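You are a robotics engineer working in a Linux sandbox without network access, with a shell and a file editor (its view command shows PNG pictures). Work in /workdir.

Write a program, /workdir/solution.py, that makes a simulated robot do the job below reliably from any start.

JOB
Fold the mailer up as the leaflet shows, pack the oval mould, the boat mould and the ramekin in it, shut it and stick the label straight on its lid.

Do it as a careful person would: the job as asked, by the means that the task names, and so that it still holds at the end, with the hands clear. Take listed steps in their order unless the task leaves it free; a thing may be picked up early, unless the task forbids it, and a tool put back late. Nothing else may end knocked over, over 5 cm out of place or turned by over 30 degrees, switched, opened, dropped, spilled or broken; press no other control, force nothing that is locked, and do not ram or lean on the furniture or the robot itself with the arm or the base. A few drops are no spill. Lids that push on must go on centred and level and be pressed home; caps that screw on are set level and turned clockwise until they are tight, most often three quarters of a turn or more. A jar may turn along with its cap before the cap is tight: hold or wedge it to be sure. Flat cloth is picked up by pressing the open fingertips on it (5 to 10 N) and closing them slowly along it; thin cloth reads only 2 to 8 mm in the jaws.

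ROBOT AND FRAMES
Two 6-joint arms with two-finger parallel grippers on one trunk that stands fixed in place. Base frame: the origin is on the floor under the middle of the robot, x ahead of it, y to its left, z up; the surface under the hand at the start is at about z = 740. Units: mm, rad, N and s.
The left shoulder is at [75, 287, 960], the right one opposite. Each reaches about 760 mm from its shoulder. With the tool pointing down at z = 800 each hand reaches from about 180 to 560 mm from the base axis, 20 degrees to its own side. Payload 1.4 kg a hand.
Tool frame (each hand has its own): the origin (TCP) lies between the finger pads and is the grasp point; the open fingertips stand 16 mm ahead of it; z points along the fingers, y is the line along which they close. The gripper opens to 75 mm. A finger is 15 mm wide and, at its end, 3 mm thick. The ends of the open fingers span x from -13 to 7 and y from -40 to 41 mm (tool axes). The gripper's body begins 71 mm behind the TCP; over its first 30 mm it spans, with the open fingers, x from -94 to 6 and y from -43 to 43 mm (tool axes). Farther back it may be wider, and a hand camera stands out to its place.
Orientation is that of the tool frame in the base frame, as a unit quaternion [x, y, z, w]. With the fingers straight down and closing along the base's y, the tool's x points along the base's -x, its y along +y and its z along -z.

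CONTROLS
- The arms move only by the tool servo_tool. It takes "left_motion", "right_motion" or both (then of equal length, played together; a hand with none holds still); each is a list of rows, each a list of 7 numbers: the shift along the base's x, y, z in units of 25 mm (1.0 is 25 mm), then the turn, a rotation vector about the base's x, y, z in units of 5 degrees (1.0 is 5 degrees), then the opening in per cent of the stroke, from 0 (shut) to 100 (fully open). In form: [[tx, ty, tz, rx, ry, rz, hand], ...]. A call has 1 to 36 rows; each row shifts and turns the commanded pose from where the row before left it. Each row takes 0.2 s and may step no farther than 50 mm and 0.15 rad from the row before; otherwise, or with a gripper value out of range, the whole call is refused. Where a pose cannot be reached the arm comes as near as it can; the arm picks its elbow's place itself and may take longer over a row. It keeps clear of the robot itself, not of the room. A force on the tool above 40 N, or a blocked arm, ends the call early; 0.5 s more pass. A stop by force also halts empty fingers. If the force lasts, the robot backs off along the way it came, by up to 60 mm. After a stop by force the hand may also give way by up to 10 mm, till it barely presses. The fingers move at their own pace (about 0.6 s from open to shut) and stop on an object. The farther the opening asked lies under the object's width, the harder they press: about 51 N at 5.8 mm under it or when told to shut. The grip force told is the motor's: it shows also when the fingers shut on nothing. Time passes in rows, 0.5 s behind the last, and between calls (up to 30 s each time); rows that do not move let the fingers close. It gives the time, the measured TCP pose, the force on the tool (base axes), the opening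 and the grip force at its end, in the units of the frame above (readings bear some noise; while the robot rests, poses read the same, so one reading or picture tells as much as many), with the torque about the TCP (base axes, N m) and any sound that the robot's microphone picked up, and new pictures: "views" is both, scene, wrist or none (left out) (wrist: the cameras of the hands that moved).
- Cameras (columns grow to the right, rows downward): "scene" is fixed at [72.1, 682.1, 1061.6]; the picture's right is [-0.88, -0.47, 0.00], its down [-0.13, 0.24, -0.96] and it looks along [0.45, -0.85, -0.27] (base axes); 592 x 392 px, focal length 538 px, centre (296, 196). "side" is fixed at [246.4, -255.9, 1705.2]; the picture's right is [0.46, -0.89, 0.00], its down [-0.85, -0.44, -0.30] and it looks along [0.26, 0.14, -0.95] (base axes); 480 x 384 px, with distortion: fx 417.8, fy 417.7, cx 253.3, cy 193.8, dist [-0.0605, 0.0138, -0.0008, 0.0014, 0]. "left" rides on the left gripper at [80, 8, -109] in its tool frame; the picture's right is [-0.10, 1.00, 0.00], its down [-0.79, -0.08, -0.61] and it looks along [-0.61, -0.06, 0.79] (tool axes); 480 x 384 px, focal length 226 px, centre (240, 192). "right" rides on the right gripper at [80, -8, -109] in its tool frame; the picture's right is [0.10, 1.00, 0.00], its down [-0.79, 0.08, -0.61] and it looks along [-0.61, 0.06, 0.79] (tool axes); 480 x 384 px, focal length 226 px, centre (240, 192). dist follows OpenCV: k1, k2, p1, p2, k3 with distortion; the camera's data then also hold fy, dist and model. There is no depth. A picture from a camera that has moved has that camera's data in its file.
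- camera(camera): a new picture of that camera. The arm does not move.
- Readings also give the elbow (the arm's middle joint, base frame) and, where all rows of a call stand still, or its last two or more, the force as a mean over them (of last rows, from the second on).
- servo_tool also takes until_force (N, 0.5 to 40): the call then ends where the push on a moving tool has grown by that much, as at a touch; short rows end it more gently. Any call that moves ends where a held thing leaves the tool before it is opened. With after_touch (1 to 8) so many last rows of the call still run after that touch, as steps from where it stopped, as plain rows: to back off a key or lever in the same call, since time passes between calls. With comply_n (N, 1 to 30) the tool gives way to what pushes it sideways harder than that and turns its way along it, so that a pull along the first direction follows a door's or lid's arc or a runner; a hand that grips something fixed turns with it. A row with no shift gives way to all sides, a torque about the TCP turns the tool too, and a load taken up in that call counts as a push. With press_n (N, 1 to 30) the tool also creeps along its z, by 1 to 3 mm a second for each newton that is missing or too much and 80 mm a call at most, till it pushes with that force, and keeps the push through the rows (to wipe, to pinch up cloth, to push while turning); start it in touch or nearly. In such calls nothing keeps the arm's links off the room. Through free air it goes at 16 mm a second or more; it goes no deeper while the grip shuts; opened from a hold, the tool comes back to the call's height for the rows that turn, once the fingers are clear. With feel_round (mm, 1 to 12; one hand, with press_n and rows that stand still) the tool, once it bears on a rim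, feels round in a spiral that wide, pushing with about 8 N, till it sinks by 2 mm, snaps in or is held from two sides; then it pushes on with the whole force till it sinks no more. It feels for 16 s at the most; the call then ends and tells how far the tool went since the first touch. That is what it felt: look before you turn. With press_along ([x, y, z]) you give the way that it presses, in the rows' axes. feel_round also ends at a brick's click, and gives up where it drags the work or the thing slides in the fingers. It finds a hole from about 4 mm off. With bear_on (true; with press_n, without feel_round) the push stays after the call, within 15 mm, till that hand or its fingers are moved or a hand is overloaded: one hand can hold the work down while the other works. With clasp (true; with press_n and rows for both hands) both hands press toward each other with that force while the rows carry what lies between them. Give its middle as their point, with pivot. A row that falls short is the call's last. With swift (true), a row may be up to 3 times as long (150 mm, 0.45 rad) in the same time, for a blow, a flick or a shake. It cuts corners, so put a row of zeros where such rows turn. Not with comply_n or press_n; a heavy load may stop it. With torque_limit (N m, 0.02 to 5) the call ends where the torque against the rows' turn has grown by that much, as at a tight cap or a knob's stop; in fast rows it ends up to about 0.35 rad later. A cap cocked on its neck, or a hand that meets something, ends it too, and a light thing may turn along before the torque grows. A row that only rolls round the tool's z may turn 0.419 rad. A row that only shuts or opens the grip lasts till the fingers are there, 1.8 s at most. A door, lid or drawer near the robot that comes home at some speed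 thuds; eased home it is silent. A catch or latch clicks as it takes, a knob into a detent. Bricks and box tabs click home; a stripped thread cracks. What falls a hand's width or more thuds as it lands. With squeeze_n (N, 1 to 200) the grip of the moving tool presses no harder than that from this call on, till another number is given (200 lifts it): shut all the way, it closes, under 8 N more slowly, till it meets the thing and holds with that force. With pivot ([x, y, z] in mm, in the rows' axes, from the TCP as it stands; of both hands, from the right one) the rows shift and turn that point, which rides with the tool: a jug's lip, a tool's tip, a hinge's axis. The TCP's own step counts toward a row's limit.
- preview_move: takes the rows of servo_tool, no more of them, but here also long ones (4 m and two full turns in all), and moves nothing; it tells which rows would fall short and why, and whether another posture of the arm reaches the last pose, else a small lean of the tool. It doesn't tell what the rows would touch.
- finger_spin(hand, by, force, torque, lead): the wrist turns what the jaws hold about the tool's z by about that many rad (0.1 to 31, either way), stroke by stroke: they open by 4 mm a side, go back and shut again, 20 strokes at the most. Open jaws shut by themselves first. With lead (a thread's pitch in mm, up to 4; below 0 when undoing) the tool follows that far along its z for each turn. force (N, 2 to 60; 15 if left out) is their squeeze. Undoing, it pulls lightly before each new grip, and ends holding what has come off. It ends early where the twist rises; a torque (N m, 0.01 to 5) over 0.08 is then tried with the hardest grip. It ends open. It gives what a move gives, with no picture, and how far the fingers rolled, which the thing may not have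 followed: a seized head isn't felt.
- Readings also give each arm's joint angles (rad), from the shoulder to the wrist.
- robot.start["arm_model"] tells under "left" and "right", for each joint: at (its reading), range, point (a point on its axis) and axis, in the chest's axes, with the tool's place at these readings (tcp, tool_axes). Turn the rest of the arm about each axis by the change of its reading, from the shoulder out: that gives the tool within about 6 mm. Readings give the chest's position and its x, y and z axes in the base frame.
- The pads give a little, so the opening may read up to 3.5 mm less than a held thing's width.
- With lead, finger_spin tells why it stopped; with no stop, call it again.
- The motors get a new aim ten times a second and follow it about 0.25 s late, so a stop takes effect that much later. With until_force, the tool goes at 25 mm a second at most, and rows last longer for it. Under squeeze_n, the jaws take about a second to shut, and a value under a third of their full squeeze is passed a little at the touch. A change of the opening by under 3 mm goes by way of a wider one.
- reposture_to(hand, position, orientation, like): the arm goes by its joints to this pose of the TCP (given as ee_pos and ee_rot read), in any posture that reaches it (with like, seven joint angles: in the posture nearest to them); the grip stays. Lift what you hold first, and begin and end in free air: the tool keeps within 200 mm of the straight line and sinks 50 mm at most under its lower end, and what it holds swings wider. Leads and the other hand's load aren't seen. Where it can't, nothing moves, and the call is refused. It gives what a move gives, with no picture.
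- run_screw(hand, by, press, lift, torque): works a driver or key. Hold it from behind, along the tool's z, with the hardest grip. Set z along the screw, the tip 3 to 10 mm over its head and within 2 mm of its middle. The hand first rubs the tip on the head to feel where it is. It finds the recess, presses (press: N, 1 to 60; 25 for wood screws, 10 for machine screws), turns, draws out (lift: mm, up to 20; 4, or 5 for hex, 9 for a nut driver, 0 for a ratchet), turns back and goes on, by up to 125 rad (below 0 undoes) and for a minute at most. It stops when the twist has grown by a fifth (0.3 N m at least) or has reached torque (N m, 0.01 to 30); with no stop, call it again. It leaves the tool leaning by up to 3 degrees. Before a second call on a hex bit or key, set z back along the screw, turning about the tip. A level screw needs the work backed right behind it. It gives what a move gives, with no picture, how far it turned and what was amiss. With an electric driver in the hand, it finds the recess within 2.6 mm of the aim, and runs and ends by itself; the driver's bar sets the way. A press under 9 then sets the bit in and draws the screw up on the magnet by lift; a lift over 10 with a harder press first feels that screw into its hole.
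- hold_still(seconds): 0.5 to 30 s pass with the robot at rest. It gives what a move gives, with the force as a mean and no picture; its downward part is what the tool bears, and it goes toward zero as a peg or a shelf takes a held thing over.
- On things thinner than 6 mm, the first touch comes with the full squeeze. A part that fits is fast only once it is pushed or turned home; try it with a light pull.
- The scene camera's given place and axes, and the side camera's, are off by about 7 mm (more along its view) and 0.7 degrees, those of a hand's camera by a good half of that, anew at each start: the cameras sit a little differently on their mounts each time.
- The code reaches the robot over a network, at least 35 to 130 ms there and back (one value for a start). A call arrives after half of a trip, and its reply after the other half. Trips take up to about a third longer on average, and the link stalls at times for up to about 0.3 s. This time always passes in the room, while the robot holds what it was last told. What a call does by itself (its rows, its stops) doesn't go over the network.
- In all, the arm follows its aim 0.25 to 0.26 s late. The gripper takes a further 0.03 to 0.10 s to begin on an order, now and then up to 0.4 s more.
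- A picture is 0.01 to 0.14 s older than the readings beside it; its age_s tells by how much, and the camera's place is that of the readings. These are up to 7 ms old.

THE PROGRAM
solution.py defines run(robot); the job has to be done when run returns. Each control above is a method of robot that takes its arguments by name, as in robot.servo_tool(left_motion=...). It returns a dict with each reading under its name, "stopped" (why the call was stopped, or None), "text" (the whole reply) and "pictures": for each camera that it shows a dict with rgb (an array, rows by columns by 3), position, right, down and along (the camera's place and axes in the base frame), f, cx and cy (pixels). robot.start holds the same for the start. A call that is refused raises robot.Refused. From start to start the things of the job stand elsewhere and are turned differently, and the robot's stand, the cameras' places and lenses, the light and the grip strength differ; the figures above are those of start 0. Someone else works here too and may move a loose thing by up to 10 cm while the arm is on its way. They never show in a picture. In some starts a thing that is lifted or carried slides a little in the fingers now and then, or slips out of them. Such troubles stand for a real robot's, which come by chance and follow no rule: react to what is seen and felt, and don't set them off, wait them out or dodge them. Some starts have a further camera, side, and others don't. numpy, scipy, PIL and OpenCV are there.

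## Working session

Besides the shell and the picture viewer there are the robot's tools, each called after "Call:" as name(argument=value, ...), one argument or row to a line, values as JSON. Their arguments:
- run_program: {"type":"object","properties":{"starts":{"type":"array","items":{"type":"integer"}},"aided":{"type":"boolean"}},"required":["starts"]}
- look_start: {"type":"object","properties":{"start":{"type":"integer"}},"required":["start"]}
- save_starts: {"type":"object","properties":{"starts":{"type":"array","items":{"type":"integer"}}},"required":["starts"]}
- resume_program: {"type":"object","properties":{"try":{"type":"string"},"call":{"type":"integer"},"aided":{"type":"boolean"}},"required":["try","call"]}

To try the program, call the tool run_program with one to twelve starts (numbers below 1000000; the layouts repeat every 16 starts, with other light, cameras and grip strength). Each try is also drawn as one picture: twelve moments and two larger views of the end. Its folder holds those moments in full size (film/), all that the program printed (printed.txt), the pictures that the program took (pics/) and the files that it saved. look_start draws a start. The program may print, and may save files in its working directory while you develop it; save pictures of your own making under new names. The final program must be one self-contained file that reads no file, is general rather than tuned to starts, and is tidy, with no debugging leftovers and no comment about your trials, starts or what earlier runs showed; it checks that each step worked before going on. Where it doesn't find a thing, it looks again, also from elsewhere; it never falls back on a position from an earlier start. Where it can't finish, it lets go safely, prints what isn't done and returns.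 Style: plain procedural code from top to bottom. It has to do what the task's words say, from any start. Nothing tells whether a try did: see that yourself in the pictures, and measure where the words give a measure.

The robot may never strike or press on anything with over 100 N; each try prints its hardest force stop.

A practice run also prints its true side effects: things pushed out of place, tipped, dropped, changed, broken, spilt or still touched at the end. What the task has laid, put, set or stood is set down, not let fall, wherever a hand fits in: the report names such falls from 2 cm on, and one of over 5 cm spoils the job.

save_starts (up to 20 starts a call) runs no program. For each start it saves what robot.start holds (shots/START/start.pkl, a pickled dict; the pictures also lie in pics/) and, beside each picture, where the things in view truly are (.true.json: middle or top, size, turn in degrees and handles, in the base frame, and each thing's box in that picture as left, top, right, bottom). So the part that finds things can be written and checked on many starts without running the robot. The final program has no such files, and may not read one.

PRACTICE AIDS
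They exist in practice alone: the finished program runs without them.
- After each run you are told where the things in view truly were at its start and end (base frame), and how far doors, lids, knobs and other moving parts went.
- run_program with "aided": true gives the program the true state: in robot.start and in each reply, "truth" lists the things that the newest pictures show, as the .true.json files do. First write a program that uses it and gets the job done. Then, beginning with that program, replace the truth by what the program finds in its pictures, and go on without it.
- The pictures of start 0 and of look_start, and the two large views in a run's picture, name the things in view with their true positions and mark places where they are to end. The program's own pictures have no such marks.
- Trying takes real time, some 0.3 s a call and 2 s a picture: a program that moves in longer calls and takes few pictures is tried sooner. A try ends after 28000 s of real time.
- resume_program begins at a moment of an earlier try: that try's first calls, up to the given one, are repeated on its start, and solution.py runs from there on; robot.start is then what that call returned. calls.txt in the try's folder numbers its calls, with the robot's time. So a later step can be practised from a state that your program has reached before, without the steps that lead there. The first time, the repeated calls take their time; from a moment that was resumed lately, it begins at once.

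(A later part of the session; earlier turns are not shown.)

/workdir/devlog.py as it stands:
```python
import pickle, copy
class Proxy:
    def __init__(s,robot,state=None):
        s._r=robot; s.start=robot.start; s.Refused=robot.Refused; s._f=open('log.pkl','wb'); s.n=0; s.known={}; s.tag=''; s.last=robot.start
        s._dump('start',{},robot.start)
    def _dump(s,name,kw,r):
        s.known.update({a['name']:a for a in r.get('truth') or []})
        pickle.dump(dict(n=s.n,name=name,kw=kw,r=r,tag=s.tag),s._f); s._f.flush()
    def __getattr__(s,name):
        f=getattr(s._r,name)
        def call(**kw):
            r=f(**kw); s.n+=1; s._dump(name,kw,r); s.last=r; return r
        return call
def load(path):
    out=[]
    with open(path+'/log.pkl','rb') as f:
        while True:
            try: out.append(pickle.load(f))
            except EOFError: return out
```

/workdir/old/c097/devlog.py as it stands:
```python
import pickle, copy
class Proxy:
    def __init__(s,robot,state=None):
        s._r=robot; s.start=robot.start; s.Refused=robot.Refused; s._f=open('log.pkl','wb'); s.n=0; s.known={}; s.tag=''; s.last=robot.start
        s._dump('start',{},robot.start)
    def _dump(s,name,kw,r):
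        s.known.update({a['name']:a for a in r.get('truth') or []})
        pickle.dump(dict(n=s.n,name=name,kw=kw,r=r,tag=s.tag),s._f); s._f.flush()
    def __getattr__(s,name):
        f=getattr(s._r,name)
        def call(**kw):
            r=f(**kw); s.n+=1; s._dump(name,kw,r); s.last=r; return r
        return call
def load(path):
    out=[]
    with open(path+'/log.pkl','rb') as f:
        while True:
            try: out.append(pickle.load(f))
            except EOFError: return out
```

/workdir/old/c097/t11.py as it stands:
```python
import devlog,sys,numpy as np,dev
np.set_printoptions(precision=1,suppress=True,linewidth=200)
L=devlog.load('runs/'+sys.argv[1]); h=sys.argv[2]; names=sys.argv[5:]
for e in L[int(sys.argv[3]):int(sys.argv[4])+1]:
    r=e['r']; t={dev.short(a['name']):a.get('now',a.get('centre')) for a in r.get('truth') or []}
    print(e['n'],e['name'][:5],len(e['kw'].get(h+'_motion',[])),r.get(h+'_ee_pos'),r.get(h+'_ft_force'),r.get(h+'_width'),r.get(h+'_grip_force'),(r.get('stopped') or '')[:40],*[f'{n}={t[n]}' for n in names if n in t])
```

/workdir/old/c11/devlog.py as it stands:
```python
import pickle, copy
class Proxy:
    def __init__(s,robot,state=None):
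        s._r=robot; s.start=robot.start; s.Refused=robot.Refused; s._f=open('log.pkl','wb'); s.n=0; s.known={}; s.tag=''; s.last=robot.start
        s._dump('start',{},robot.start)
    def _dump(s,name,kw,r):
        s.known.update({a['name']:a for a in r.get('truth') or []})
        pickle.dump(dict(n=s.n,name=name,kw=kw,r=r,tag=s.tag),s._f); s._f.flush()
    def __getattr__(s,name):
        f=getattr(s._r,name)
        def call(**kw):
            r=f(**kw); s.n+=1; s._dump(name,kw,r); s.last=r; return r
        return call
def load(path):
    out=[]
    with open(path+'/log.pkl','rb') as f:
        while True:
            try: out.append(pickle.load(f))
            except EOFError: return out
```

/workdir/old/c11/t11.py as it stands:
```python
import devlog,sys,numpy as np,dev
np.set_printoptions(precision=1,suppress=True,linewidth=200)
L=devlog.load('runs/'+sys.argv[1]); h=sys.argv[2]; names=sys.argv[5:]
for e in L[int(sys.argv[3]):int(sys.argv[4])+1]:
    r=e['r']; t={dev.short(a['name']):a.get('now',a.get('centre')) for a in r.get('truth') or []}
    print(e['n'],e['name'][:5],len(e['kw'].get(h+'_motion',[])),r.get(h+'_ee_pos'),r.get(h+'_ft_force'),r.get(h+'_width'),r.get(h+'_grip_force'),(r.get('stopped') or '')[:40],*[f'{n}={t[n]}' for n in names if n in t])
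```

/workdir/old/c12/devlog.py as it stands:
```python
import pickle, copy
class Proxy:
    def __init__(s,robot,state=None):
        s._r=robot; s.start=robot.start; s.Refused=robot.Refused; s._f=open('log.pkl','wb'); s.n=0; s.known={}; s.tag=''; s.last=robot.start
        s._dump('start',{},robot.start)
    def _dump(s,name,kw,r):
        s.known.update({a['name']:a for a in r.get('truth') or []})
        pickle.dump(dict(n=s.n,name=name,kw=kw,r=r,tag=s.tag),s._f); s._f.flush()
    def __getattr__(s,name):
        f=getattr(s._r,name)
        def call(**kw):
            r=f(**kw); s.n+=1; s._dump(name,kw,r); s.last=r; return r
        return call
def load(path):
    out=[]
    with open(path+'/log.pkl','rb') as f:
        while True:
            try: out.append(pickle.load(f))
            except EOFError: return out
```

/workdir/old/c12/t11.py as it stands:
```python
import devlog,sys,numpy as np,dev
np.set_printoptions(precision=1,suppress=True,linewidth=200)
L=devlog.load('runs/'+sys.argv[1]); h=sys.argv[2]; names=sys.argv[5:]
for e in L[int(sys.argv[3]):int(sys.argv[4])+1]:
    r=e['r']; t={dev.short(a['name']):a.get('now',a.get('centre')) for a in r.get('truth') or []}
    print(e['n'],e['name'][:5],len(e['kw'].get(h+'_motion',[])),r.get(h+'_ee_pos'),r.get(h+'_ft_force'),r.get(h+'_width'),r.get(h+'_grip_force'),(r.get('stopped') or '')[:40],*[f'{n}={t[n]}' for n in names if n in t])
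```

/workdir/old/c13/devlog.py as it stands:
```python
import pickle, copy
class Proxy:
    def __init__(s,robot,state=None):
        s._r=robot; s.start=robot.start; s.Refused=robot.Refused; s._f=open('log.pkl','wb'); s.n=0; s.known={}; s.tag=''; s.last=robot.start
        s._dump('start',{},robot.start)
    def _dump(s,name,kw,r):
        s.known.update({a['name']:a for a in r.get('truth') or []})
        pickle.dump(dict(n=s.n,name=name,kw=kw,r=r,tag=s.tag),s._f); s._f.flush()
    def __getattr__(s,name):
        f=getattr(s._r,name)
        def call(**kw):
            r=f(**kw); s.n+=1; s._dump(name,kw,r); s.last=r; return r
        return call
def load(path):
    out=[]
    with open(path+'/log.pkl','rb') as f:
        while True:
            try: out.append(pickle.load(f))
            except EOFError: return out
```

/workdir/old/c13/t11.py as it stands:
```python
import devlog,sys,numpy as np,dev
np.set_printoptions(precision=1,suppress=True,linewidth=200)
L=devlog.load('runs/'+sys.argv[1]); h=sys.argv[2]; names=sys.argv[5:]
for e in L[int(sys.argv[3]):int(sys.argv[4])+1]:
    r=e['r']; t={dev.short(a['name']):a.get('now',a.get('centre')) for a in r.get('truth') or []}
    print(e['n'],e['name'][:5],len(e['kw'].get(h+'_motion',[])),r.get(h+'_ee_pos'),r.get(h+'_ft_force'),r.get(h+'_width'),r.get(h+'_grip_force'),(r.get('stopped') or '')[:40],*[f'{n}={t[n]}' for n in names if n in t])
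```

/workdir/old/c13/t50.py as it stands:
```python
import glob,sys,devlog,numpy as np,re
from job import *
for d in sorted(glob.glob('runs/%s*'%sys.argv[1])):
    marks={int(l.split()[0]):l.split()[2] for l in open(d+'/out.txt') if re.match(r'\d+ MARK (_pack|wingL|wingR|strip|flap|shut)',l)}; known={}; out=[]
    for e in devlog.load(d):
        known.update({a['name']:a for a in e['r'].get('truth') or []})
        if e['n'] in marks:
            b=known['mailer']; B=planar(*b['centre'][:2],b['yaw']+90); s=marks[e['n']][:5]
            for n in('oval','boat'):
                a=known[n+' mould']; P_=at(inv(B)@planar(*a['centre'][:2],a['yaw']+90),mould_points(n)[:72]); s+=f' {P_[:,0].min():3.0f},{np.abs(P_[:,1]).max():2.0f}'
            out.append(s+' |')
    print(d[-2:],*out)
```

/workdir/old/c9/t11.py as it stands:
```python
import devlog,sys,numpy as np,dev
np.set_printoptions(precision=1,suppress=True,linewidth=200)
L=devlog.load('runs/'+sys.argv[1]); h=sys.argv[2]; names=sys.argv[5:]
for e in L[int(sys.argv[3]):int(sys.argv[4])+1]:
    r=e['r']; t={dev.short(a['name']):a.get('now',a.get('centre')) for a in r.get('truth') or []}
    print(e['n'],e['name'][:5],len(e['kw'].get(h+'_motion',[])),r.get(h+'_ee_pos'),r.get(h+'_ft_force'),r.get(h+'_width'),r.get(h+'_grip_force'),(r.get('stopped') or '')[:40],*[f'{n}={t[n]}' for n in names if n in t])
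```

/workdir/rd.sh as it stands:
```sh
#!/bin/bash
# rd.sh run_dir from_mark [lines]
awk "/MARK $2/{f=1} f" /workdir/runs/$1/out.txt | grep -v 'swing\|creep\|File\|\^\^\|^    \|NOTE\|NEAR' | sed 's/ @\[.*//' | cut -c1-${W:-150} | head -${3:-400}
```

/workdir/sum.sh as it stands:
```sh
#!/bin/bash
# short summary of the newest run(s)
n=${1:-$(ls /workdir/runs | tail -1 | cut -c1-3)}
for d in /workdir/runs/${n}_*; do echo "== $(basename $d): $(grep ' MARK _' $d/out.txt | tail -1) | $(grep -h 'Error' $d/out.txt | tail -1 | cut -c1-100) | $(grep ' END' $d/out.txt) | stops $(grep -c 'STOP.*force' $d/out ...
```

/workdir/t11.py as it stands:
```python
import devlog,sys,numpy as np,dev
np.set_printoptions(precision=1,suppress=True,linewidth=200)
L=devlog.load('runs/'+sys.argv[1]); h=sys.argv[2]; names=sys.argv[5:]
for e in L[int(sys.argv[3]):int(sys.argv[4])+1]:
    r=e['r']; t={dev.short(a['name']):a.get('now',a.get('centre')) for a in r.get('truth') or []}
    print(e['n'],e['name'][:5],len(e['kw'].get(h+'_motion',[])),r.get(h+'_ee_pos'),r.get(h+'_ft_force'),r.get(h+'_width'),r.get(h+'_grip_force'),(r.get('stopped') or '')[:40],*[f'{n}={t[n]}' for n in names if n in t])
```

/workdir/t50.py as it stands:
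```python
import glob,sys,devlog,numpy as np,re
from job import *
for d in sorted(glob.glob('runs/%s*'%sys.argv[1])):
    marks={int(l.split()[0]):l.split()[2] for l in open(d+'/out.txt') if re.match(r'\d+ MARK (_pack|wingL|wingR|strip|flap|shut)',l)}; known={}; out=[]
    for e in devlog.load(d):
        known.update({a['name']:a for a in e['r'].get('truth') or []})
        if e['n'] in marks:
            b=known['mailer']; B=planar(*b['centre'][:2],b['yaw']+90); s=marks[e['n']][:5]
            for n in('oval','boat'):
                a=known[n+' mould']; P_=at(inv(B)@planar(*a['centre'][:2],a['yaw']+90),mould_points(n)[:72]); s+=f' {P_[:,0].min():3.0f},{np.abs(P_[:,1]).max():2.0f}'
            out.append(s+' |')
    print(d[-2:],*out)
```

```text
truly, at the start (base frame, mm): mailer middle [435.0, 0.0, 741.0], turned -70.0 degrees; oval mould middle [453.0, -289.0, 749.0], turned 83.0 degrees; mailer inside top [439.0, 2.0, 743.0], turned -70.0 degrees; boat mould middle [370.0, 246.0, 748.0], turned 138.0 degrees; ramekin middle [561.0, 153.0, 754.0], turned -17.0 degrees; label middle [568.0, -385.0, 815.0], turned -93.0 degrees; mailer left front ear middle [324.0, 74.0, 741.0], turned to -0.0 degrees (shut 90.0, open 0.0); mailer left outer wall middle [394.0, 111.0, 741.0], turned to 0.0 degrees (shut 90.0, open 0.0); mailer left wall top middle [383.0, 141.0, 741.0], turned to 0.0 degrees (shut 90.0, open 0.0); mailer left inner wall middle [372.0, 170.0, 741.0], turned to 0.0 degrees (shut 90.0, open 0.0); mailer front wall middle [360.0, -27.0, 741.0], turned to -0.0 degrees (shut 90.0, open 0.0); mailer left back ear middle [472.0, 128.0, 741.0], turned to 0.0 degrees (shut 90.0, open 0.0); mailer right front ear middle [398.0, -128.0, 741.0], turned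 to -0.0 degrees (shut 90.0, open 0.0); mailer back wall middle [511.0, 28.0, 741.0], turned to -0.0 degrees (shut 90.0, open 0.0); mailer right outer wall middle [476.0, -110.0, 741.0], turned to -0.0 degrees (shut 90.0, open 0.0); mailer left lid wing middle [551.0, 148.0, 741.0], turned to -0.0 degrees (shut 90.0, open 0.0)
truly, at the end (base frame, mm): mailer middle [350.0, -4.0, 741.0], turned -100.0 degrees; oval mould middle [364.0, 38.0, 752.0], turned 88.0 degrees; mailer inside top [354.0, -5.0, 743.0], turned -100.0 degrees; boat mould middle [338.0, -51.0, 751.0], turned 68.0 degrees; ramekin middle [362.0, -15.0, 754.0], turned 158.0 degrees; label middle [350.0, -22.0, 799.0], turned -100.0 degrees; mailer right wall top middle [336.0, -88.0, 799.0], turned to 93.1 degrees (shut 90.0, open 0.0); mailer right outer wall middle [335.0, -91.0, 771.0], turned to 89.5 degrees (shut 90.0, open 0.0); mailer right lid wing middle [338.0, -79.0, 776.0], turned to 92.1 degrees (shut 90.0, open 0.0); mailer right back ear middle [364.0, -93.0, 769.0], turned to 89.5 degrees (shut 90.0, open 0.0); mailer right inner wall middle [336.0, -84.0, 771.0], turned to 86.2 degrees (shut 90.0, open 0.0); mailer left wall top middle [364.0, 80.0, 799.0], turned to 93.7 degrees (shut 90.0, open 0.0); mailer right front ear middle [305.0, -82.0, 771.0], turned to 89.4 degrees (shut 90.0, open 0.0); plain silver cup middle [368.0, 350.0, 753.0], turned -128.0 degrees; mailer left front ear middle [333.0, 85.0, 771.0], turned to 89.4 degrees (shut 90.0, open 0.0); mailer left outer wall middle [365.0, 83.0, 771.0], turned to 89.5 degrees (shut 90.0, open 0.0)
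truly, parts that move: mailer left front ear turns from 90 (shut) to 0 (open) degrees: -0 at the start, -78.8 to 165.2 on the way, 89.4 at the end; mailer left outer wall turns from 90 (shut) to 0 (open) degrees: 0 at the start, -0.2 to 90.5 on the way, 89.5 at the end; mailer left wall top turns from 90 (shut) to 0 (open) degrees: 0 at the start, 0 to 98.2 on the way, 93.7 at the end; mailer left inner wall turns from 90 (shut) to 0 (open) degrees: 0 at the start, -0.1 to 112.2 on the way, 85.6 at the end; mailer front wall turns from 90 (shut) to 0 (open) degrees: -0 at the start, -0 to 161.5 on the way, 85.1 at the end; mailer left back ear turns from 90 (shut) to 0 (open) degrees: 0 at the start, -47.2 to 172 on the way, 89.5 at the end; mailer right front ear turns from 90 (shut) to 0 (open) degrees: -0 at the start, -78.8 to 164.7 on the way, 89.4 at the end; mailer back wall turns from 90 (shut) to 0 (open) degrees: -0 at the start, -0 to 160.5 on the way, 91.3 at the end

start 117: the program ran to its end; ended at 1163 s after 665 calls; force stops 0; side effects: none; picture: runs/116_start117/film.png
truly, at the start (base frame, mm): mailer middle [389.0, -88.0, 741.0], turned -85.0 degrees; oval mould middle [327.0, -413.0, 749.0], turned -169.0 degrees; mailer inside top [393.0, -88.0, 743.0], turned -85.0 degrees; boat mould middle [542.0, 178.0, 748.0], turned 101.0 degrees; ramekin middle [571.0, 95.0, 751.0], turned 87.0 degrees; label middle [509.0, -400.0, 815.0], turned -118.0 degrees; plain silver cup middle [318.0, 375.0, 753.0], turned -141.0 degrees; plain silver cup middle [318.0, 450.0, 753.0], turned -154.0 degrees; mailer right front ear middle [319.0, -202.0, 741.0], turned to -0.0 degrees (shut 90.0, open 0.0); fluted gold cup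 middle [394.0, 375.0, 753.0], turned -141.0 degrees; fluted gold cup middle [394.0, 450.0, 753.0], turned -154.0 degrees; plain silver cup middle [318.0, 300.0, 753.0], turned -128.0 degrees; mailer right wall top middle [401.0, -237.0, 741.0], turned to -0.0 degrees (shut 90.0, open 0.0); plain silver cup middle [318.0, 525.0, 753.0], turned -167.0 degrees; mailer right inner wall middle [404.0, -269.0, 741.0], turned to -0.0 degrees (shut 90.0, open 0.0); mailer right outer wall middle [399.0, -205.0, 741.0], turned to -0.0 degrees (shut 90.0, open 0.0)
truly, at the end (base frame, mm): mailer middle [395.0, -41.0, 741.0], turned -92.0 degrees; oval mould middle [400.0, 1.0, 752.0], turned -88.0 degrees; mailer inside top [399.0, -41.0, 743.0], turned -92.0 degrees; boat mould middle [390.0, -92.0, 751.0], turned 82.0 degrees; ramekin middle [407.0, -51.0, 754.0], turned -12.0 degrees; label middle [394.0, -58.0, 799.0], turned -92.0 degrees; mailer right wall top middle [392.0, -126.0, 799.0], turned to 93.1 degrees (shut 90.0, open 0.0); mailer right front ear middle [361.0, -125.0, 771.0], turned to 89.4 degrees (shut 90.0, open 0.0); plain silver cup middle [318.0, 300.0, 753.0], turned -128.0 degrees; mailer right outer wall middle [392.0, -129.0, 771.0], turned to 89.5 degrees (shut 90.0, open 0.0); mailer right lid wing middle [394.0, -117.0, 776.0], turned to 93.5 degrees (shut 90.0, open 0.0); mailer right inner wall middle [393.0, -122.0, 771.0], turned to 86.2 degrees (shut 90.0, open 0.0); fluted gold cup middle [394.0, 300.0, 753.0], turned -128.0 degrees; mailer right back ear middle [421.0, -127.0, 769.0], turned to 89.5 degrees (shut 90.0, open 0.0); plain silver cup middle [318.0, 375.0, 753.0], turned -141.0 degrees; mailer lid middle [395.0, -41.0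, 797.0], turned to 91.3 degrees (shut 90.0, open 0.0)
truly, parts that move: mailer right front ear turns from 90 (shut) to 0 (open) degrees: -0 at the start, -77.1 to 164.6 on the way, 89.4 at the end; mailer right wall top turns from 90 (shut) to 0 (open) degrees: -0 at the start, -0 to 99.1 on the way, 93.1 at the end; mailer right inner wall turns from 90 (shut) to 0 (open) degrees: -0 at the start, -0.1 to 108.5 on the way, 86.2 at the end; mailer right outer wall turns from 90 (shut) to 0 (open) degrees: -0 at the start, -0 to 90.4 on the way, 89.5 at the end; mailer left inner wall turns from 90 (shut) to 0 (open) degrees: -0 at the start, -0.1 to 108.9 on the way, 85.6 at the end; mailer left wall top turns from 90 (shut) to 0 (open) degrees: -0 at the start, -0 to 98.7 on the way, 93.7 at the end; mailer left front ear turns from 90 (shut) to 0 (open) degrees: -0 at the start, -77.1 to 165.1 on the way, 89.4 at the end; mailer front wall turns from 90 (shut) to 0 (open) degrees: 0 at the start, 0 to 160.9 on the way, 84.8 at the end

start 118: the program ran to its end; ended at 1400 s after 771 calls; force stops 0; side effects: none; picture: runs/116_start118/film.png
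truly, at the start (base frame, mm): mailer middle [393.0, -22.0, 741.0], turned -92.0 degrees; oval mould middle [298.0, -469.0, 749.0], turned -139.0 degrees; mailer inside top [397.0, -22.0, 743.0], turned -92.0 degrees; boat mould middle [447.0, 225.0, 748.0], turned 81.0 degrees; ramekin middle [594.0, 95.0, 753.0], turned -46.0 degrees; label middle [503.0, -381.0, 815.0], turned -74.0 degrees; mailer right inner wall middle [386.0, -203.0, 741.0], turned to 0.0 degrees (shut 90.0, open 0.0); mailer right wall top middle [387.0, -171.0, 741.0], turned to 0.0 degrees (shut 90.0, open 0.0); plain silver cup middle [318.0, 450.0, 753.0], turned -154.0 degrees; mailer right outer wall middle [388.0, -139.0, 741.0], turned to -0.0 degrees (shut 90.0, open 0.0); mailer right front ear middle [310.0, -126.0, 741.0], turned to -0.0 degrees (shut 90.0, open 0.0); plain silver cup middle [318.0, 375.0, 753.0], turned -141.0 degrees; plain silver cup middle [318.0, 525.0, 753.0], turned -167.0 degrees; fluted gold cup middle [394.0, 450.0, 753.0], turned -154.0 degrees; fluted gold cup middle [394.0, 375.0, 753.0], turned -141.0 degrees; plain silver cup middle [318.0, 300.0, 753.0], turned -128.0 degrees
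truly, at the end (base frame, mm): mailer middle [396.0, -46.0, 741.0], turned -92.0 degrees; oval mould middle [402.0, -3.0, 752.0], turned -83.0 degrees; mailer inside top [400.0, -46.0, 743.0], turned -92.0 degrees; boat mould middle [395.0, -97.0, 751.0], turned 78.0 degrees; ramekin middle [410.0, -56.0, 754.0], turned 166.0 degrees; label middle [398.0, -64.0, 799.0], turned -93.0 degrees; mailer right wall top middle [392.0, -131.0, 799.0], turned to 91.9 degrees (shut 90.0, open 0.0); mailer right front ear middle [361.0, -130.0, 771.0], turned to 89.4 degrees (shut 90.0, open 0.0); mailer right outer wall middle [392.0, -134.0, 771.0], turned to 89.5 degrees (shut 90.0, open 0.0); mailer right lid wing middle [393.0, -122.0, 776.0], turned to 91.6 degrees (shut 90.0, open 0.0); mailer right inner wall middle [392.0, -127.0, 771.0], turned to 87.4 degrees (shut 90.0, open 0.0); plain silver cup middle [318.0, 300.0, 753.0], turned -128.0 degrees; mailer right back ear middle [421.0, -132.0, 769.0], turned to 89.5 degrees (shut 90.0, open 0.0); fluted gold cup middle [394.0, 300.0, 753.0], turned -128.0 degrees; mailer lid middle [396.0, -46.0, 797.0], turned to 91.3 degrees (shut 90.0, open 0.0); plain silver cup middle [318.0, 375.0, 753.0], turned -141.0 degrees
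truly, parts that move: mailer right inner wall turns from 90 (shut) to 0 (open) degrees: 0 at the start, -0.1 to 109 on the way, 87.4 at the end; mailer right wall top turns from 90 (shut) to 0 (open) degrees: 0 at the start, 0 to 98.2 on the way, 91.9 at the end; mailer right outer wall turns from 90 (shut) to 0 (open) degrees: -0 at the start, -0 to 90.1 on the way, 89.5 at the end; mailer right front ear turns from 90 (shut) to 0 (open) degrees: -0 at the start, -77.2 to 165.1 on the way, 89.4 at the end; mailer left front ear turns from 90 (shut) to 0 (open) degrees: -0 at the start, -77.2 to 165.6 on the way, 89.4 at the end; mailer left inner wall turns from 90 (shut) to 0 (open) degrees: -0 at the start, -0.1 to 107.7 on the way, 85 at the end; mailer left wall top turns from 90 (shut) to 0 (open) degrees: -0 at the start, -0 to 98.9 on the way, 94.3 at the end; mailer left outer wall turns from 90 (shut) to 0 (open) degrees: -0 at the start, -0.2 to 90.5 on the way, 89.5 at the end

start 119: the program ran to its end; ended at 1222 s after 718 calls; force stops 0; side effects: none; picture: runs/116_start119/film.png
truly, at the start (base frame, mm): mailer middle [430.0, -10.0, 741.0], turned -94.0 degrees; oval mould middle [424.0, -350.0, 749.0], turned 65.0 degrees; mailer inside top [434.0, -10.0, 743.0], turned -94.0 degrees; boat mould middle [415.0, 253.0, 748.0], turned -109.0 degrees; ramekin middle [595.0, 158.0, 751.0], turned -118.0 degrees; label middle [545.0, -293.0, 815.0], turned -79.0 degrees; mailer left front ear middle [359.0, 103.0, 741.0], turned to -0.0 degrees (shut 90.0, open 0.0); mailer right front ear middle [342.0, -111.0, 741.0], turned to -0.0 degrees (shut 90.0, open 0.0); mailer left outer wall middle [438.0, 107.0, 741.0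], turned to -0.0 degrees (shut 90.0, open 0.0); mailer front wall middle [350.0, -4.0, 741.0], turned to 0.0 degrees (shut 90.0, open 0.0); mailer left wall top middle [441.0, 140.0, 741.0], turned to -0.0 degrees (shut 90.0, open 0.0); mailer left inner wall middle [443.0, 171.0, 741.0], turned to -0.0 degrees (shut 90.0, open 0.0); mailer right outer wall middle [421.0, -127.0, 741.0], turned to -0.0 degrees (shut 90.0, open 0.0); mailer right wall top middle [418.0, -159.0, 741.0], turned to -0.0 degrees (shut 90.0, open 0.0); mailer right inner wall middle [416.0, -191.0, 741.0], turned to -0.0 degrees (shut 90.0, open 0.0); mailer left back ear middle [517.0, 91.0, 741.0], turned to 0.0 degrees (shut 90.0, open 0.0)
truly, at the end (base frame, mm): mailer middle [380.0, 38.0, 741.0], turned -85.0 degrees; oval mould middle [379.0, 81.0, 752.0], turned 106.0 degrees; mailer inside top [384.0, 38.0, 743.0], turned -85.0 degrees; ramekin middle [394.0, 30.0, 754.0], turned 132.0 degrees; label middle [380.0, 17.0, 799.0], turned -85.0 degrees; mailer left wall top middle [373.0, 123.0, 799.0], turned to 94.3 degrees (shut 90.0, open 0.0); mailer left front ear middle [342.0, 120.0, 771.0], turned to 89.4 degrees (shut 90.0, open 0.0); mailer left outer wall middle [373.0, 126.0, 771.0], turned to 89.5 degrees (shut 90.0, open 0.0); mailer left lid wing middle [375.0, 114.0, 776.0], turned to 92.0 degrees (shut 90.0, open 0.0); mailer left inner wall middle [374.0, 119.0, 771.0], turned to 85.0 degrees (shut 90.0, open 0.0); mailer left back ear middle [402.0, 125.0, 769.0], turned to 89.5 degrees (shut 90.0, open 0.0); plain silver cup middle [368.0, 350.0, 753.0], turned -128.0 degrees; mailer right wall top middle [388.0, -47.0, 799.0], turned to 91.0 degrees (shut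 90.0, open 0.0); mailer lid middle [381.0, 38.0, 797.0], turned to 91.3 degrees (shut 90.0, open 0.0); mailer right front ear middle [356.0, -50.0, 771.0], turned to 89.4 degrees (shut 90.0, open 0.0); mailer right outer wall middle [388.0, -51.0, 771.0], turned to 89.5 degrees (shut 90.0, open 0.0)
truly, parts that move: mailer left front ear turns from 90 (shut) to 0 (open) degrees: -0 at the start, -78.9 to 164 on the way, 89.4 at the end; mailer right front ear turns from 90 (shut) to 0 (open) degrees: -0 at the start, -78.9 to 164.5 on the way, 89.4 at the end; mailer left outer wall turns from 90 (shut) to 0 (open) degrees: -0 at the start, -0.2 to 90.4 on the way, 89.5 at the end; mailer front wall turns from 90 (shut) to 0 (open) degrees: 0 at the start, 0 to 161.6 on the way, 85.4 at the end; mailer left wall top turns from 90 (shut) to 0 (open) degrees: -0 at the start, -0 to 99 on the way, 94.3 at the end; mailer left inner wall turns from 90 (shut) to 0 (open) degrees: -0 at the start, -0.1 to 108.3 on the way, 85 at the end; mailer right outer wall turns from 90 (shut) to 0 (open) degrees: -0 at the start, -0 to 90.4 on the way, 89.5 at the end; mailer right wall top turns from 90 (shut) to 0 (open) degrees: -0 at the start, -0 to 99.2 on the way, 91 at the end

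start 120: the program ran to its end; ended at 1298 s after 730 calls; force stops 0; side effects: none; picture: runs/116_start120/film.png
truly, at the start (base frame, mm): mailer middle [275.0, -117.0, 741.0], turned -90.0 degrees; oval mould middle [281.0, -426.0, 749.0], turned -66.0 degrees; mailer inside top [279.0, -117.0, 743.0], turned -90.0 degrees; boat mould middle [511.0, 170.0, 748.0], turned 128.0 degrees; ramekin middle [419.0, 116.0, 751.0], turned -2.0 degrees; label middle [448.0, -364.0, 815.0], turned -71.0 degrees; plain silver cup middle [268.0, 375.0, 753.0], turned -141.0 degrees; fluted gold cup middle [344.0, 375.0, 753.0], turned -141.0 degrees; plain silver cup middle [268.0, 450.0, 753.0], turned -154.0 degrees; fluted gold cup middle [344.0, 450.0, 753.0], turned -154.0 degrees; plain silver cup middle [268.0, 300.0, 753.0], turned -128.0 degrees; fluted gold cup middle [344.0, 300.0, 753.0], turned -128.0 degrees; plain silver cup middle [268.0, 525.0, 753.0], turned -167.0 degrees; fluted gold cup middle [344.0, 525.0, 753.0], turned -167.0 degrees; mailer right inner wall middle [276.0, -298.0, 741.0], turned to -0.0 degrees (shut 90.0, open 0.0); mailer right wall top middle [276.0, -267.0, 741.0], turned to -0.0 degrees (shut 90.0, open 0.0)
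truly, at the end (base frame, mm): mailer middle [385.0, -37.0, 741.0], turned -89.0 degrees; oval mould middle [391.0, 6.0, 752.0], turned -79.0 degrees; mailer inside top [389.0, -37.0, 743.0], turned -89.0 degrees; boat mould middle [395.0, -89.0, 751.0], turned 73.0 degrees; ramekin middle [400.0, -46.0, 754.0], turned -144.0 degrees; label middle [382.0, -56.0, 799.0], turned -90.0 degrees; mailer right wall top middle [386.0, -123.0, 799.0], turned to 93.4 degrees (shut 90.0, open 0.0); mailer right front ear middle [355.0, -123.0, 771.0], turned to 89.4 degrees (shut 90.0, open 0.0); fluted gold cup middle [344.0, 300.0, 753.0], turned -128.0 degrees; mailer right outer wall middle [386.0, -126.0, 771.0], turned to 89.5 degrees (shut 90.0, open 0.0); mailer right lid wing middle [387.0, -114.0, 776.0], turned to 92.2 degrees (shut 90.0, open 0.0); mailer right inner wall middle [386.0, -119.0, 771.0], turned to 85.9 degrees (shut 90.0, open 0.0); plain silver cup middle [268.0, 300.0, 753.0], turned -128.0 degrees; fluted gold cup middle [344.0, 375.0, 753.0], turned -141.0 degrees; mailer left wall top middle [383.0, 48.0, 799.0], turned to 93.6 degrees (shut 90.0, open 0.0); mailer lid middle [385.0, -37.0, 797.0], turned to 91.3 degrees (shut 90.0, open 0.0)
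truly, parts that move: mailer right inner wall turns from 90 (shut) to 0 (open) degrees: -0 at the start, -0.1 to 106.4 on the way, 85.9 at the end; mailer right wall top turns from 90 (shut) to 0 (open) degrees: -0 at the start, -0 to 99 on the way, 93.4 at the end; mailer right outer wall turns from 90 (shut) to 0 (open) degrees: -0 at the start, -0.1 to 90.4 on the way, 89.5 at the end; mailer left inner wall turns from 90 (shut) to 0 (open) degrees: -0 at the start, -0.1 to 109.5 on the way, 85.7 at the end; mailer right front ear turns from 90 (shut) to 0 (open) degrees: -0 at the start, -75.3 to 164.4 on the way, 89.4 at the end; mailer right back ear turns from 90 (shut) to 0 (open) degrees: 0 at the start, -78.8 to 172 on the way, 89.5 at the end; mailer left wall top turns from 90 (shut) to 0 (open) degrees: -0 at the start, -0 to 99 on the way, 93.6 at the end; mailer front wall turns from 90 (shut) to 0 (open) degrees: -0 at the start, -0 to 160.4 on the way, 84.6 at the end

start 121: the program ran to its end; ended at 1299 s after 757 calls; force stops 0; side effects: none; picture: runs/116_start121/film.png
truly, at the start (base frame, mm): mailer middle [419.0, -167.0, 741.0], turned -55.0 degrees; oval mould middle [400.0, -396.0, 749.0], turned -60.0 degrees; mailer inside top [422.0, -165.0, 743.0], turned -55.0 degrees; boat mould middle [394.0, 113.0, 748.0], turned -74.0 degrees; ramekin middle [522.0, 109.0, 751.0], turned -141.0 degrees; label middle [581.0, -469.0, 815.0], turned -108.0 degrees; plain silver cup middle [368.0, 400.0, 753.0], turned -154.0 degrees; plain silver cup middle [368.0, 325.0, 753.0], turned -141.0 degrees; plain silver cup middle [368.0, 475.0, 753.0], turned -167.0 degrees; fluted gold cup middle [444.0, 400.0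, 753.0], turned -154.0 degrees; plain silver cup middle [368.0, 250.0, 753.0], turned -128.0 degrees; fluted gold cup middle [444.0, 325.0, 753.0], turned -141.0 degrees; mailer front wall middle [353.0, -213.0, 741.0], turned to 0.0 degrees (shut 90.0, open 0.0); mailer right front ear middle [415.0, -300.0, 741.0], turned to -0.0 degrees (shut 90.0, open 0.0); fluted gold cup middle [444.0, 475.0, 753.0], turned -167.0 degrees; fluted gold cup middle [444.0, 250.0, 753.0], turned -128.0 degrees
truly, at the end (base frame, mm): mailer middle [383.0, -54.0, 741.0], turned -93.0 degrees; oval mould middle [388.0, -11.0, 752.0], turned -87.0 degrees; mailer inside top [387.0, -54.0, 743.0], turned -93.0 degrees; boat mould middle [378.0, -101.0, 751.0], turned -103.0 degrees; ramekin middle [396.0, -62.0, 754.0], turned 176.0 degrees; label middle [389.0, -72.0, 800.0], turned -94.0 degrees; mailer right wall top middle [379.0, -139.0, 799.0], turned to 92.9 degrees (shut 90.0, open 0.0); plain silver cup middle [368.0, 250.0, 753.0], turned -128.0 degrees; mailer right front ear middle [348.0, -137.0, 771.0], turned to 89.4 degrees (shut 90.0, open 0.0); mailer right outer wall middle [379.0, -142.0, 771.0], turned to 89.5 degrees (shut 90.0, open 0.0); mailer right lid wing middle [380.0, -130.0, 777.0], turned to 92.7 degrees (shut 90.0, open 0.0); mailer right inner wall middle [380.0, -135.0, 771.0], turned to 86.4 degrees (shut 90.0, open 0.0); mailer right back ear middle [408.0, -140.0, 769.0], turned to 89.5 degrees (shut 90.0, open 0.0); plain silver cup middle [368.0, 325.0, 753.0], turned -141.0 degrees; fluted gold cup middle [444.0, 250.0, 753.0], turned -128.0 degrees; mailer lid middle [384.0, -54.0, 798.0], turned to 90.0 degrees (shut 90.0, open 0.0)
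truly, parts that move: mailer front wall turns from 90 (shut) to 0 (open) degrees: 0 at the start, -0.1 to 161.5 on the way, 85.1 at the end; mailer right front ear turns from 90 (shut) to 0 (open) degrees: -0 at the start, -78.8 to 164.8 on the way, 89.4 at the end; mailer left front ear turns from 90 (shut) to 0 (open) degrees: -0 at the start, -78.8 to 163.6 on the way, 89.4 at the end; mailer left inner wall turns from 90 (shut) to 0 (open) degrees: -0 at the start, -0 to 110.2 on the way, 85.9 at the end; mailer left outer wall turns from 90 (shut) to 0 (open) degrees: -0 at the start, -0.2 to 90.5 on the way, 89.5 at the end; mailer left wall top turns from 90 (shut) to 0 (open) degrees: -0 at the start, -0 to 98.8 on the way, 93.4 at the end; mailer right outer wall turns from 90 (shut) to 0 (open) degrees: -0 at the start, -0 to 90.3 on the way, 89.5 at the end; mailer right wall top turns from 90 (shut) to 0 (open) degrees: -0 at the start, -0 to 98.9 on the way, 92.9 at the end
```

```bash
cd /workdir; ./sum.sh 116 2>&1 | cut -c1-260; python3 t50.py 116 | cut -d'|' -f1,5; grep -h " proud " runs/116_start*/out.txt | cut -c1-60; python3 t53.py 116
```

```text
== 116_start110: 766 MARK _stick_label |  | 768 END real 1872 cpu 60 sim 1442.3 | stops 0 notes 0
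== 116_start111: 711 MARK _stick_label |  | 713 END real 1616 cpu 48 sim 1256.0 | stops 0 notes 0
== 116_start112: 700 MARK _stick_label |  | 702 END real 1561 cpu 52 sim 1215.2 | stops 1 notes 4
== 116_start113: 761 MARK _stick_label |  | 766 END real 1712 cpu 55 sim 1334.3 | stops 0 notes 0
== 116_start114: 715 MARK _stick_label |  | 717 END real 1702 cpu 47 sim 1266.8 | stops 0 notes 0
== 116_start115: 696 MARK _stick_label |  | 698 END real 1632 cpu 53 sim 1278.2 | stops 0 notes 0
== 116_start116: 784 MARK _stick_label |  | 786 END real 1783 cpu 54 sim 1401.6 | stops 0 notes 17
== 116_start117: 663 MARK _stick_label |  | 665 END real 1526 cpu 47 sim 1163.2 | stops 0 notes 0
== 116_start118: 769 MARK _stick_label |  | 771 END real 1866 cpu 56 sim 1400.0 | stops 0 notes 0
== 116_start119: 716 MARK _stick_label |  | 718 END real 1573 cpu 52 sim 1222.4 | stops 0 notes 12
== 116_start120: 728 MARK _stick_label |  | 730 END real 1677 cpu 50 sim 1297.5 | stops 0 notes 0
== 116_start121: 752 MARK _stick_label |  | 757 END real 1721 cpu 53 sim 1299.1 | stops 0 notes 15
10 _pack -36,68 -38,67 | flap -41,69 -43,67 
11 _pack -32,69 -41,67 | flap -33,71 -42,66 
12 _pack -31,71 -35,68 | flap -34,72 -39,69 
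13 _pack -29,70 -34,70 | flap -32,70 -37,70 
14 _pack -31,69 -32,69 | flap -34,69 -38,70 
15 _pack -35,68 -38,67 | flap -39,68 -41,68 
16 _pack -33,71 -39,65 | flap -35,72 -42,65 
17 _pack -32,69 -39,68 | flap -36,68 -45,68 
18 _pack -30,69 -33,69 | flap -36,70 -40,69 
19 _pack -32,70 -39,66 | flap -38,71 -44,66 
20 _pack -32,70 -30,71 | flap -34,71 -30,72 
21 _pack -38,69 -41,65 | flap -39,70 -43,65 
710 proud [-29.6  -0.7  62.2] lid=91.4 flap=88.1 Rinner=86 @
658 proud [-30.8   0.6  60.8] lid=91.4 flap=88.1 Rinner=86 R
651 proud [-29.4   0.8  61.4] lid=91.4 flap=88.1 Rinner=86 R
701 proud [-29.3   0.4  62.1] lid=91.4 flap=88.1  @[407.0, -
658 proud [-31.3   2.3  58.3] lid=91.4 flap=88.1 Rinner=86 R
641 proud [-27.1  -1.6  62.9] lid=91.3 flap=88.1  @[397.0, -
729 proud [-28.9  -2.6  62.8] lid=91.4 flap=88.1 Rinner=86 R
612 proud [-30.6   0.5  60.9] lid=91.4 flap=88.1 Rinner=86 R
717 proud [-31.2   0.8  59.9] lid=91.3 flap=88.1 Rinner=87 R
666 proud [-29.3  -0.1  61.7] lid=91.4 flap=88.1  @[383.0, 3
677 proud [-32.2   2.   62.3] lid=91.4 flap=88.1 Rinner=86 R
690 proud [-28.6  -1.3  62.3] lid=91.4 flap=88.1 Rinner=86 R
spy: 63,66..88..98,98 | pick35: 54,56..84..97,98 | pick0: 0,0..82..97,97 | n spy clear: 1,1..2..2,3 | n near clear: 1,1..3..4,5 | share: 46,47..66..89,91 | seen front after _prefold: 66,67..72..82,83 | seen fearL after _prefold: -45,-44..-42..-40,-38 | seen fearR after _prefold: -42,-40..-38..-36,-35 | n more front: 10,10..15..16,17 | rmax front: 45,46..48..49,49 | rmin front: 42,44..45..47,47 | seen back after front: 81,82..91..94,95 | n more back: 8,8..9..14,15 | rmax back: 55,56..56..84,86 | rmin back: 48,51..53..55,55 | seen front after _fold_walls: 80,80..88..89,89 | ear90 after _fold_walls: 1,4..7..11,16 | ear165 after _fold_walls: 4,4..6..11,12 | seen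 bearR after _fold_walls: 25,88..88..88,89 | ear90 after bearR: 3,4..6..8,8 | ear165 after bearR: 3,4..5..8,9 | ear90 after bearL: 6,7..10..11,12 | ear155 after bearL: 2,2..3..5,6 | ear90 after fearR: 3,5..7..10,10 | ear155 after fearR: 1,3..3..4,6 | packed after _fold_sides: 50,55..62..67,74 | n spy oval: 1,1..1..2,2 | n near oval: 1,1..1..4,4 | packed after oval: 49,50..60..72,77 | n spy boat: 1,1..1..2,2 | n near boat: 1,1..2..4,5 | packed after boat: 66,68..80..91,94 | n spy ramekin: 1,1..1..1,2 | n near ramekin: 1,1..1..3,4 | n creep wingR: 7,8..8..8,8 | seen flap after strip: 53,53..57..58,61 | seen lid after flap: 30,60..88..89,90 | seen flap after flap: -60,84..90..90,90 | seen wingL after flap: -60,-45..91..91,91 | seen back after flap: 65,82..83..85,85 | lag shut: 5,8..10..12,13
```

```bash
cd /workdir && python3 - <<'E'
import devlog
for s in(112,113,115):
    for e in devlog.load(f'runs/116_start{s}'):
        st=e['r'].get('stopped')
        if st and 'left the tool' not in st: print(s,e['n'],st[:150])
E
for s in 116 119 121; do grep -h -E "NOTE|UNREACH|CLIP|LEANT|NEAR" runs/116_start$s/out.txt | cut -c1-70 | awk '{printf "%s; ", $0} END{print ""}' | sed 's/(row [0-9]*: the arm would//g' | cut -c1-900; done; W=150 ./rd.sh 116_start116 flap 150 | grep -E "@|MARK|FORCED|obs" | sed -E 's/(L|R)[a-z]+=[-0-9.]+ //g' | awk '{k=$0; sub(/.*@/,"",k); if(k!=p) print; p=k}' | cut -c1-130
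```

```text
112 437 stopped in row 7 (left hand): the force on the tool passed its limit at 40 N (the readings are from after the stop); the commanded pose is now the mea
113 745 stopped in row 1 (left hand): the force on the tool passed its limit at 40 N (the readings are from after the stop); the commanded pose is now the mea
115 653 stopped in row 1 (right hand): the force on the tool passed its limit at 40 N (the readings are from after the stop); the commanded pose is now the me
123 NOTE left row 7  meet the other arm; short by; 124 NOTE left row 1  meet the other arm; short by; 125 NOTE left row 1  meet the other arm; short by; 126 NOTE left row 1  meet the other arm; short by; 127 NOTE left row 1  meet the other arm; short by; 128 NOTE left row 1  meet the other arm; short by; 136 NOTE left row 8  meet the other arm; short by; 137 NOTE left row 1  meet the other arm; short by; 138 NOTE left row 1  meet the other arm; short by; 330 NOTE left row 16  meet the robot's body; sho; 331 NOTE left row 1  meet the robot's body; short; 332 NOTE left row 1  meet the robot's body; short; 333 NOTE left row 1  meet the robot's body; short; 381 NOTE right row 16  meet the robot's body; sh; 382 NOTE right row 1  meet the robot's body; shor; 383 NOTE right row 1  meet the robot's body; shor; 384 NOTE right row 1  meet the robot's body; shor; 740 NEAR right {'feeder': -4}; 741 
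314 NOTE left row 16  meet the robot's body; sho; 315 NOTE left row 1  meet the robot's body; short; 316 NOTE left row 1  meet the robot's body; short; 317 NOTE left row 1  meet the robot's body; short; 350 NEAR right {'stand': 4}; 351 NEAR right {'stand': 4}; 356 NOTE right row 1  meet the robot's body; shor; 357 NOTE right row 1  meet the robot's body; shor; 358 NOTE right row 1  meet the robot's body; shor; 359 NOTE right row 1  meet the robot's body; shor; 367 NOTE right row 15  meet the robot's body; sh; 368 NOTE right row 1  meet the robot's body; shor; 369 NOTE right row 1  meet the robot's body; shor; 370 NOTE right row 1  meet the robot's body; shor; 675 NEAR right {'feeder': -2}; 676 NEAR right {'feeder': -2}; 678 NEAR right {'feeder': 4}; 
355 NOTE left row 16  meet the robot's body; sho; 356 NOTE left row 1  meet the robot's body; short; 357 NOTE left row 1  meet the robot's body; short; 358 NOTE left row 1  meet the robot's body; short; 409 NOTE right row 16  meet the robot's body; sh; 410 NOTE right row 1  meet the robot's body; shor; 411 NOTE right row 1  meet the robot's body; shor; 412 NOTE right row 1  meet the robot's body; shor; 700 NEAR right {'feeder': -3}; 701 NEAR right {'feeder': -3}; 702 NEAR right {'feeder': -3}; 703 NEAR right {'feeder': -3}; 730 NOTE left row 6  meet the other arm; short by; 731 NOTE left row 1  meet the other arm; short by; 732 NOTE left row 1  meet the other arm; short by; 733 NOTE left row 1  meet the other arm; short by; 735 NOTE right row 1  meet the other arm; short b; 736 NOTE right row 1  meet the other arm; short b; 737 NOTE right row 1  meet the other arm; short b; 
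635 MARK flap
636 FORCED shut
647 obs right 0.55 moved [-31.8  -2.1] -12.5 err [-1.7 -1.4] 0.6  lid=30 flap=84 wingL=-60 wingR=90 back=82
653 obs left 0.47 moved [0.4 4.2] 0.1 err [-1.3  2.8] 0.7  lid~67
671 obs right 0.57 moved [0.6 1.2] 0.0 err [-0.2  0.9] -0.2 
672 MARK strip
691 obs right 0.62 moved [-0.1 -2.3] 0.3 err [-1.5  0.4] 0.1  flap=58 outerL~79 topL~81
692 MARK flap
725 obs right 0.59 moved [-0.6 -2.8] -0.4 err [-0.5 -0.1] -0.3  lid=86 flap=90 wingL=91 wingR=90 back=84 outerL~75
730 MARK shut
730 MARK _shut_lid
748 MARK label
752 obs left 0.55 moved [-2.   3.1] 0.4 err [-2.5  3. ] 0.1 
784 MARK _stick_label
786 MARK end
```

```bash
cd /workdir && python3 t11.py 116_start113 left 740 750 | cut -c1-110; python3 t11.py 116_start115 right 649 656 | cut -c1-110; python3 t11.py 116_start112 left 434 439 | cut -c1-110; awk '$1>=430 && $1<=441' runs/116_start112/out.txt | cut -c1-110;  awk '$1>=735 && $1<=752' runs/116_start113/out.txt | cut -c1-130; awk '$1>=643 && $1<=660' runs/116_start115/out.txt | cut -c1-110
```

```text
740 servo 8 [437.4, -14.1, 822.3] [0.0, 1.3, 2.8] 0.0 38.0 
741 servo 3 [438.6, -13.4, 821.8] [-7.5, 6.2, 0.9] 0.0 37.6 
742 servo 3 [438.5, -13.5, 821.8] [-5.6, 4.6, 0.9] 0.0 38.0 
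743 servo 3 [440.5, -15.4, 818.9] [-9.1, 6.5, 0.8] 0.0 37.7 
744 servo 8 [438.8, -13.4, 812.7] [-1.2, 1.8, 20.2] 0.0 38.3 
745 servo 0 [437.6, -16.0, 814.5] [2.1, -1.6, 4.1] 0.0 0.0 stopped in row 1 (left hand): the force 
746 servo 0 [437.7, -16.1, 815.0] [2.5, -1.7, 0.9] 0.0 0.1 
747 servo 18 [475.1, -10.4, 948.3] [5.1, -3.6, -0.8] 0.0 0.0 
748 servo 15 [441.4, 125.6, 894.7] [8.1, -3.2, 0.8] 0.0 0.1 
749 servo 0 [441.0, 125.8, 894.4] [8.6, -3.3, 1.2] 0.0 0.0 
750 servo 0 [441.1, 126.2, 894.7] [8.1, -2.5, 1.5] 0.0 0.1 
649 hold_ 0 [425.0, -467.9, 848.8] [-3.6, -1.0, 5.3] 23.9 0.0 
650 camer 0 None None None None 
651 servo 3 [439.9, -470.8, 841.5] [-4.3, -0.4, 3.4] 23.9 0.0 
652 servo 5 [455.9, -468.9, 842.2] [-4.4, -0.5, 2.6] 23.9 0.1 
653 servo 1 [457.4, -470.7, 849.2] [1.6, -0.2, -1.2] 0.1 59.7 stopped in row 1 (right hand): the force
654 servo 16 [444.7, -471.3, 931.9] [4.3, -0.3, -3.5] 0.1 60.1 
655 servo 4 [400.9, -478.2, 930.7] [4.3, -0.5, -2.2] 0.1 60.1 
656 hold_ 0 [400.8, -478.3, 930.8] [4.5, 0.0, -1.9] 0.1 60.7 
434 camer 0 None None None None 
435 servo 4 [318.3, 271.4, 766.0] [-0.2, -2.7, 2.8] 28.2 0.1 
436 servo 7 [318.0, 271.2, 758.2] [-1.3, -1.2, 10.2] 28.2 0.0 
437 servo 9 [317.7, 268.1, 758.3] [-0.9, -0.4, 3.6] 28.2 0.6 stopped in row 7 (left hand): the force 
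438 servo 1 [317.7, 268.0, 758.4] [-0.6, 0.8, 2.1] 2.5 51.3 
439 servo 5 [318.2, 270.2, 792.7] [0.1, 1.0, -4.1] 2.5 51.0 
430 pick 35 0.69 [ 1.4 -2.1] 0
434 pick 0 0.89 [0.2 0.6] 0
436 near [ 0.8 -0.2  1.9]
437 STOP stopped in row 7 (left hand): the force on the tool passed its limit at 40 N (the readings
437 near [0. 0. 0.]
437 boat at [-54.5 257.1   8. ] yaw 62 tilt 0 [740.0, 757.0] 28.2
439 boat up [-56.5 259.1  43. ] yaw 59 tilt 3 [773.0, 794.0] 2.5
439 swing left [0, 0, 0] 3 [15, 9]
739 laid [  0.4 -18.1  68. ] yaw 1 1 [800.0, 817.0] tip [-31.3 -14.   73.6] [ 39.2  35.8 174. ] [406. -14.]
746 out [ -0.7 -19.   61. ] yaw 0 1 [800.0, 802.0] tip [-46.9 -11.1  91.7] [ 24.3 -21.1  66.6] [403. -14.]
747 STOP row 9 (row 9: joint 4 at its end (1 is at the shoulder); short by 12.0 mm and 0.07 rad)
749 swing right [-50, 0, 0] 24 [49, 160]
646 swing right [0, 0, 0] 14 [72, 66]
650 refit [-3.4  2.7  5.7] -0.357954295809988
651 NEAR right {'feeder': -3}
655 taken [  70.1 -431.8  148. ] yaw 11 38 [864.0, 911.0] tip [  44.3 -436.1  173.3] [-28.7 191.9 130.5] [391.
657 MARK label
```

```bash
cd /workdir && grep -n "jaw(" ops.py steps.py lid.py pack.py label.py room.py cal.py pre.py begin.py | grep -o "[a-z]*.py:[0-9]*\|[a-z=]*jaw([^)]*)\(\[.\]\)\?" | tr '\n' ' '; echo; grep -n "jaw" texts.py build.py | cut -c1-200; grep -n "robot\.\(servo\|hold\|repost\|camera\)" core.py cal.py vis.py find.py room.py ops.py | cut -c1-220; grep -n -A22 "^def travel" room.py | cut -c1-220
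```

```text
ops.py:82 jaw(robot,h,w,**opts) steps.py:127 width=jaw(robot,h,w)[0] steps.py:128 jaw(robot,h,15) steps.py:130 jaw(robot,h,25) pack.py:64 jaw(robot,h,0) pack.py:73 jaw(robot,h,w) pack.py:97 jaw(robot,h,16 if tin else 11) label.py:27 jaw(robot,R,0) label.py:30 jaw(robot,R,24) label.py:44 jaw(robot,R,8) 
texts.py:66: at_box="where a fingertip is, in the terms of a key",yielding='how far a point of the hand gives way along n, in mm per N',ramp='a value that runs linearly between given ones',jaw='open o
core.py:89:        r=robot.servo_tool(views='none',**{h+'_motion':rows[h][a:a+36] for h in plan})
core.py:120:    r=robot.hold_still(seconds=0.5); p=np.array(r[h+'_ee_pos'])+[0,0,15]
core.py:121:    take(robot.reposture_to(hand=h,position=list(p),orientation=list(r[h+'_ee_rot']),like=list(r[h+'_joint angles'])))
cal.py:21:        before=six(S['r'],h); take(robot.hold_still(seconds=0.5))
cal.py:23:    r=robot.camera(camera=h); return view_of(h,r['pictures'][h])
ops.py:83:    r=robot.servo_tool(**{h+'_motion':[[0,0,0,0,0,0,float(w/0.75)]]},**opts); S[h]['grip']=w; take(r)
55:def travel(robot,h,T,grip=None):
56-    r=play(robot,{h:swing(h,T,grip)})
57-    if S[h].get('unsure') and tip(h)[2]>TABLE+110 and not S[h].get('load'): fresh(robot,h); r=go(robot,h,T)
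58-    return r
```

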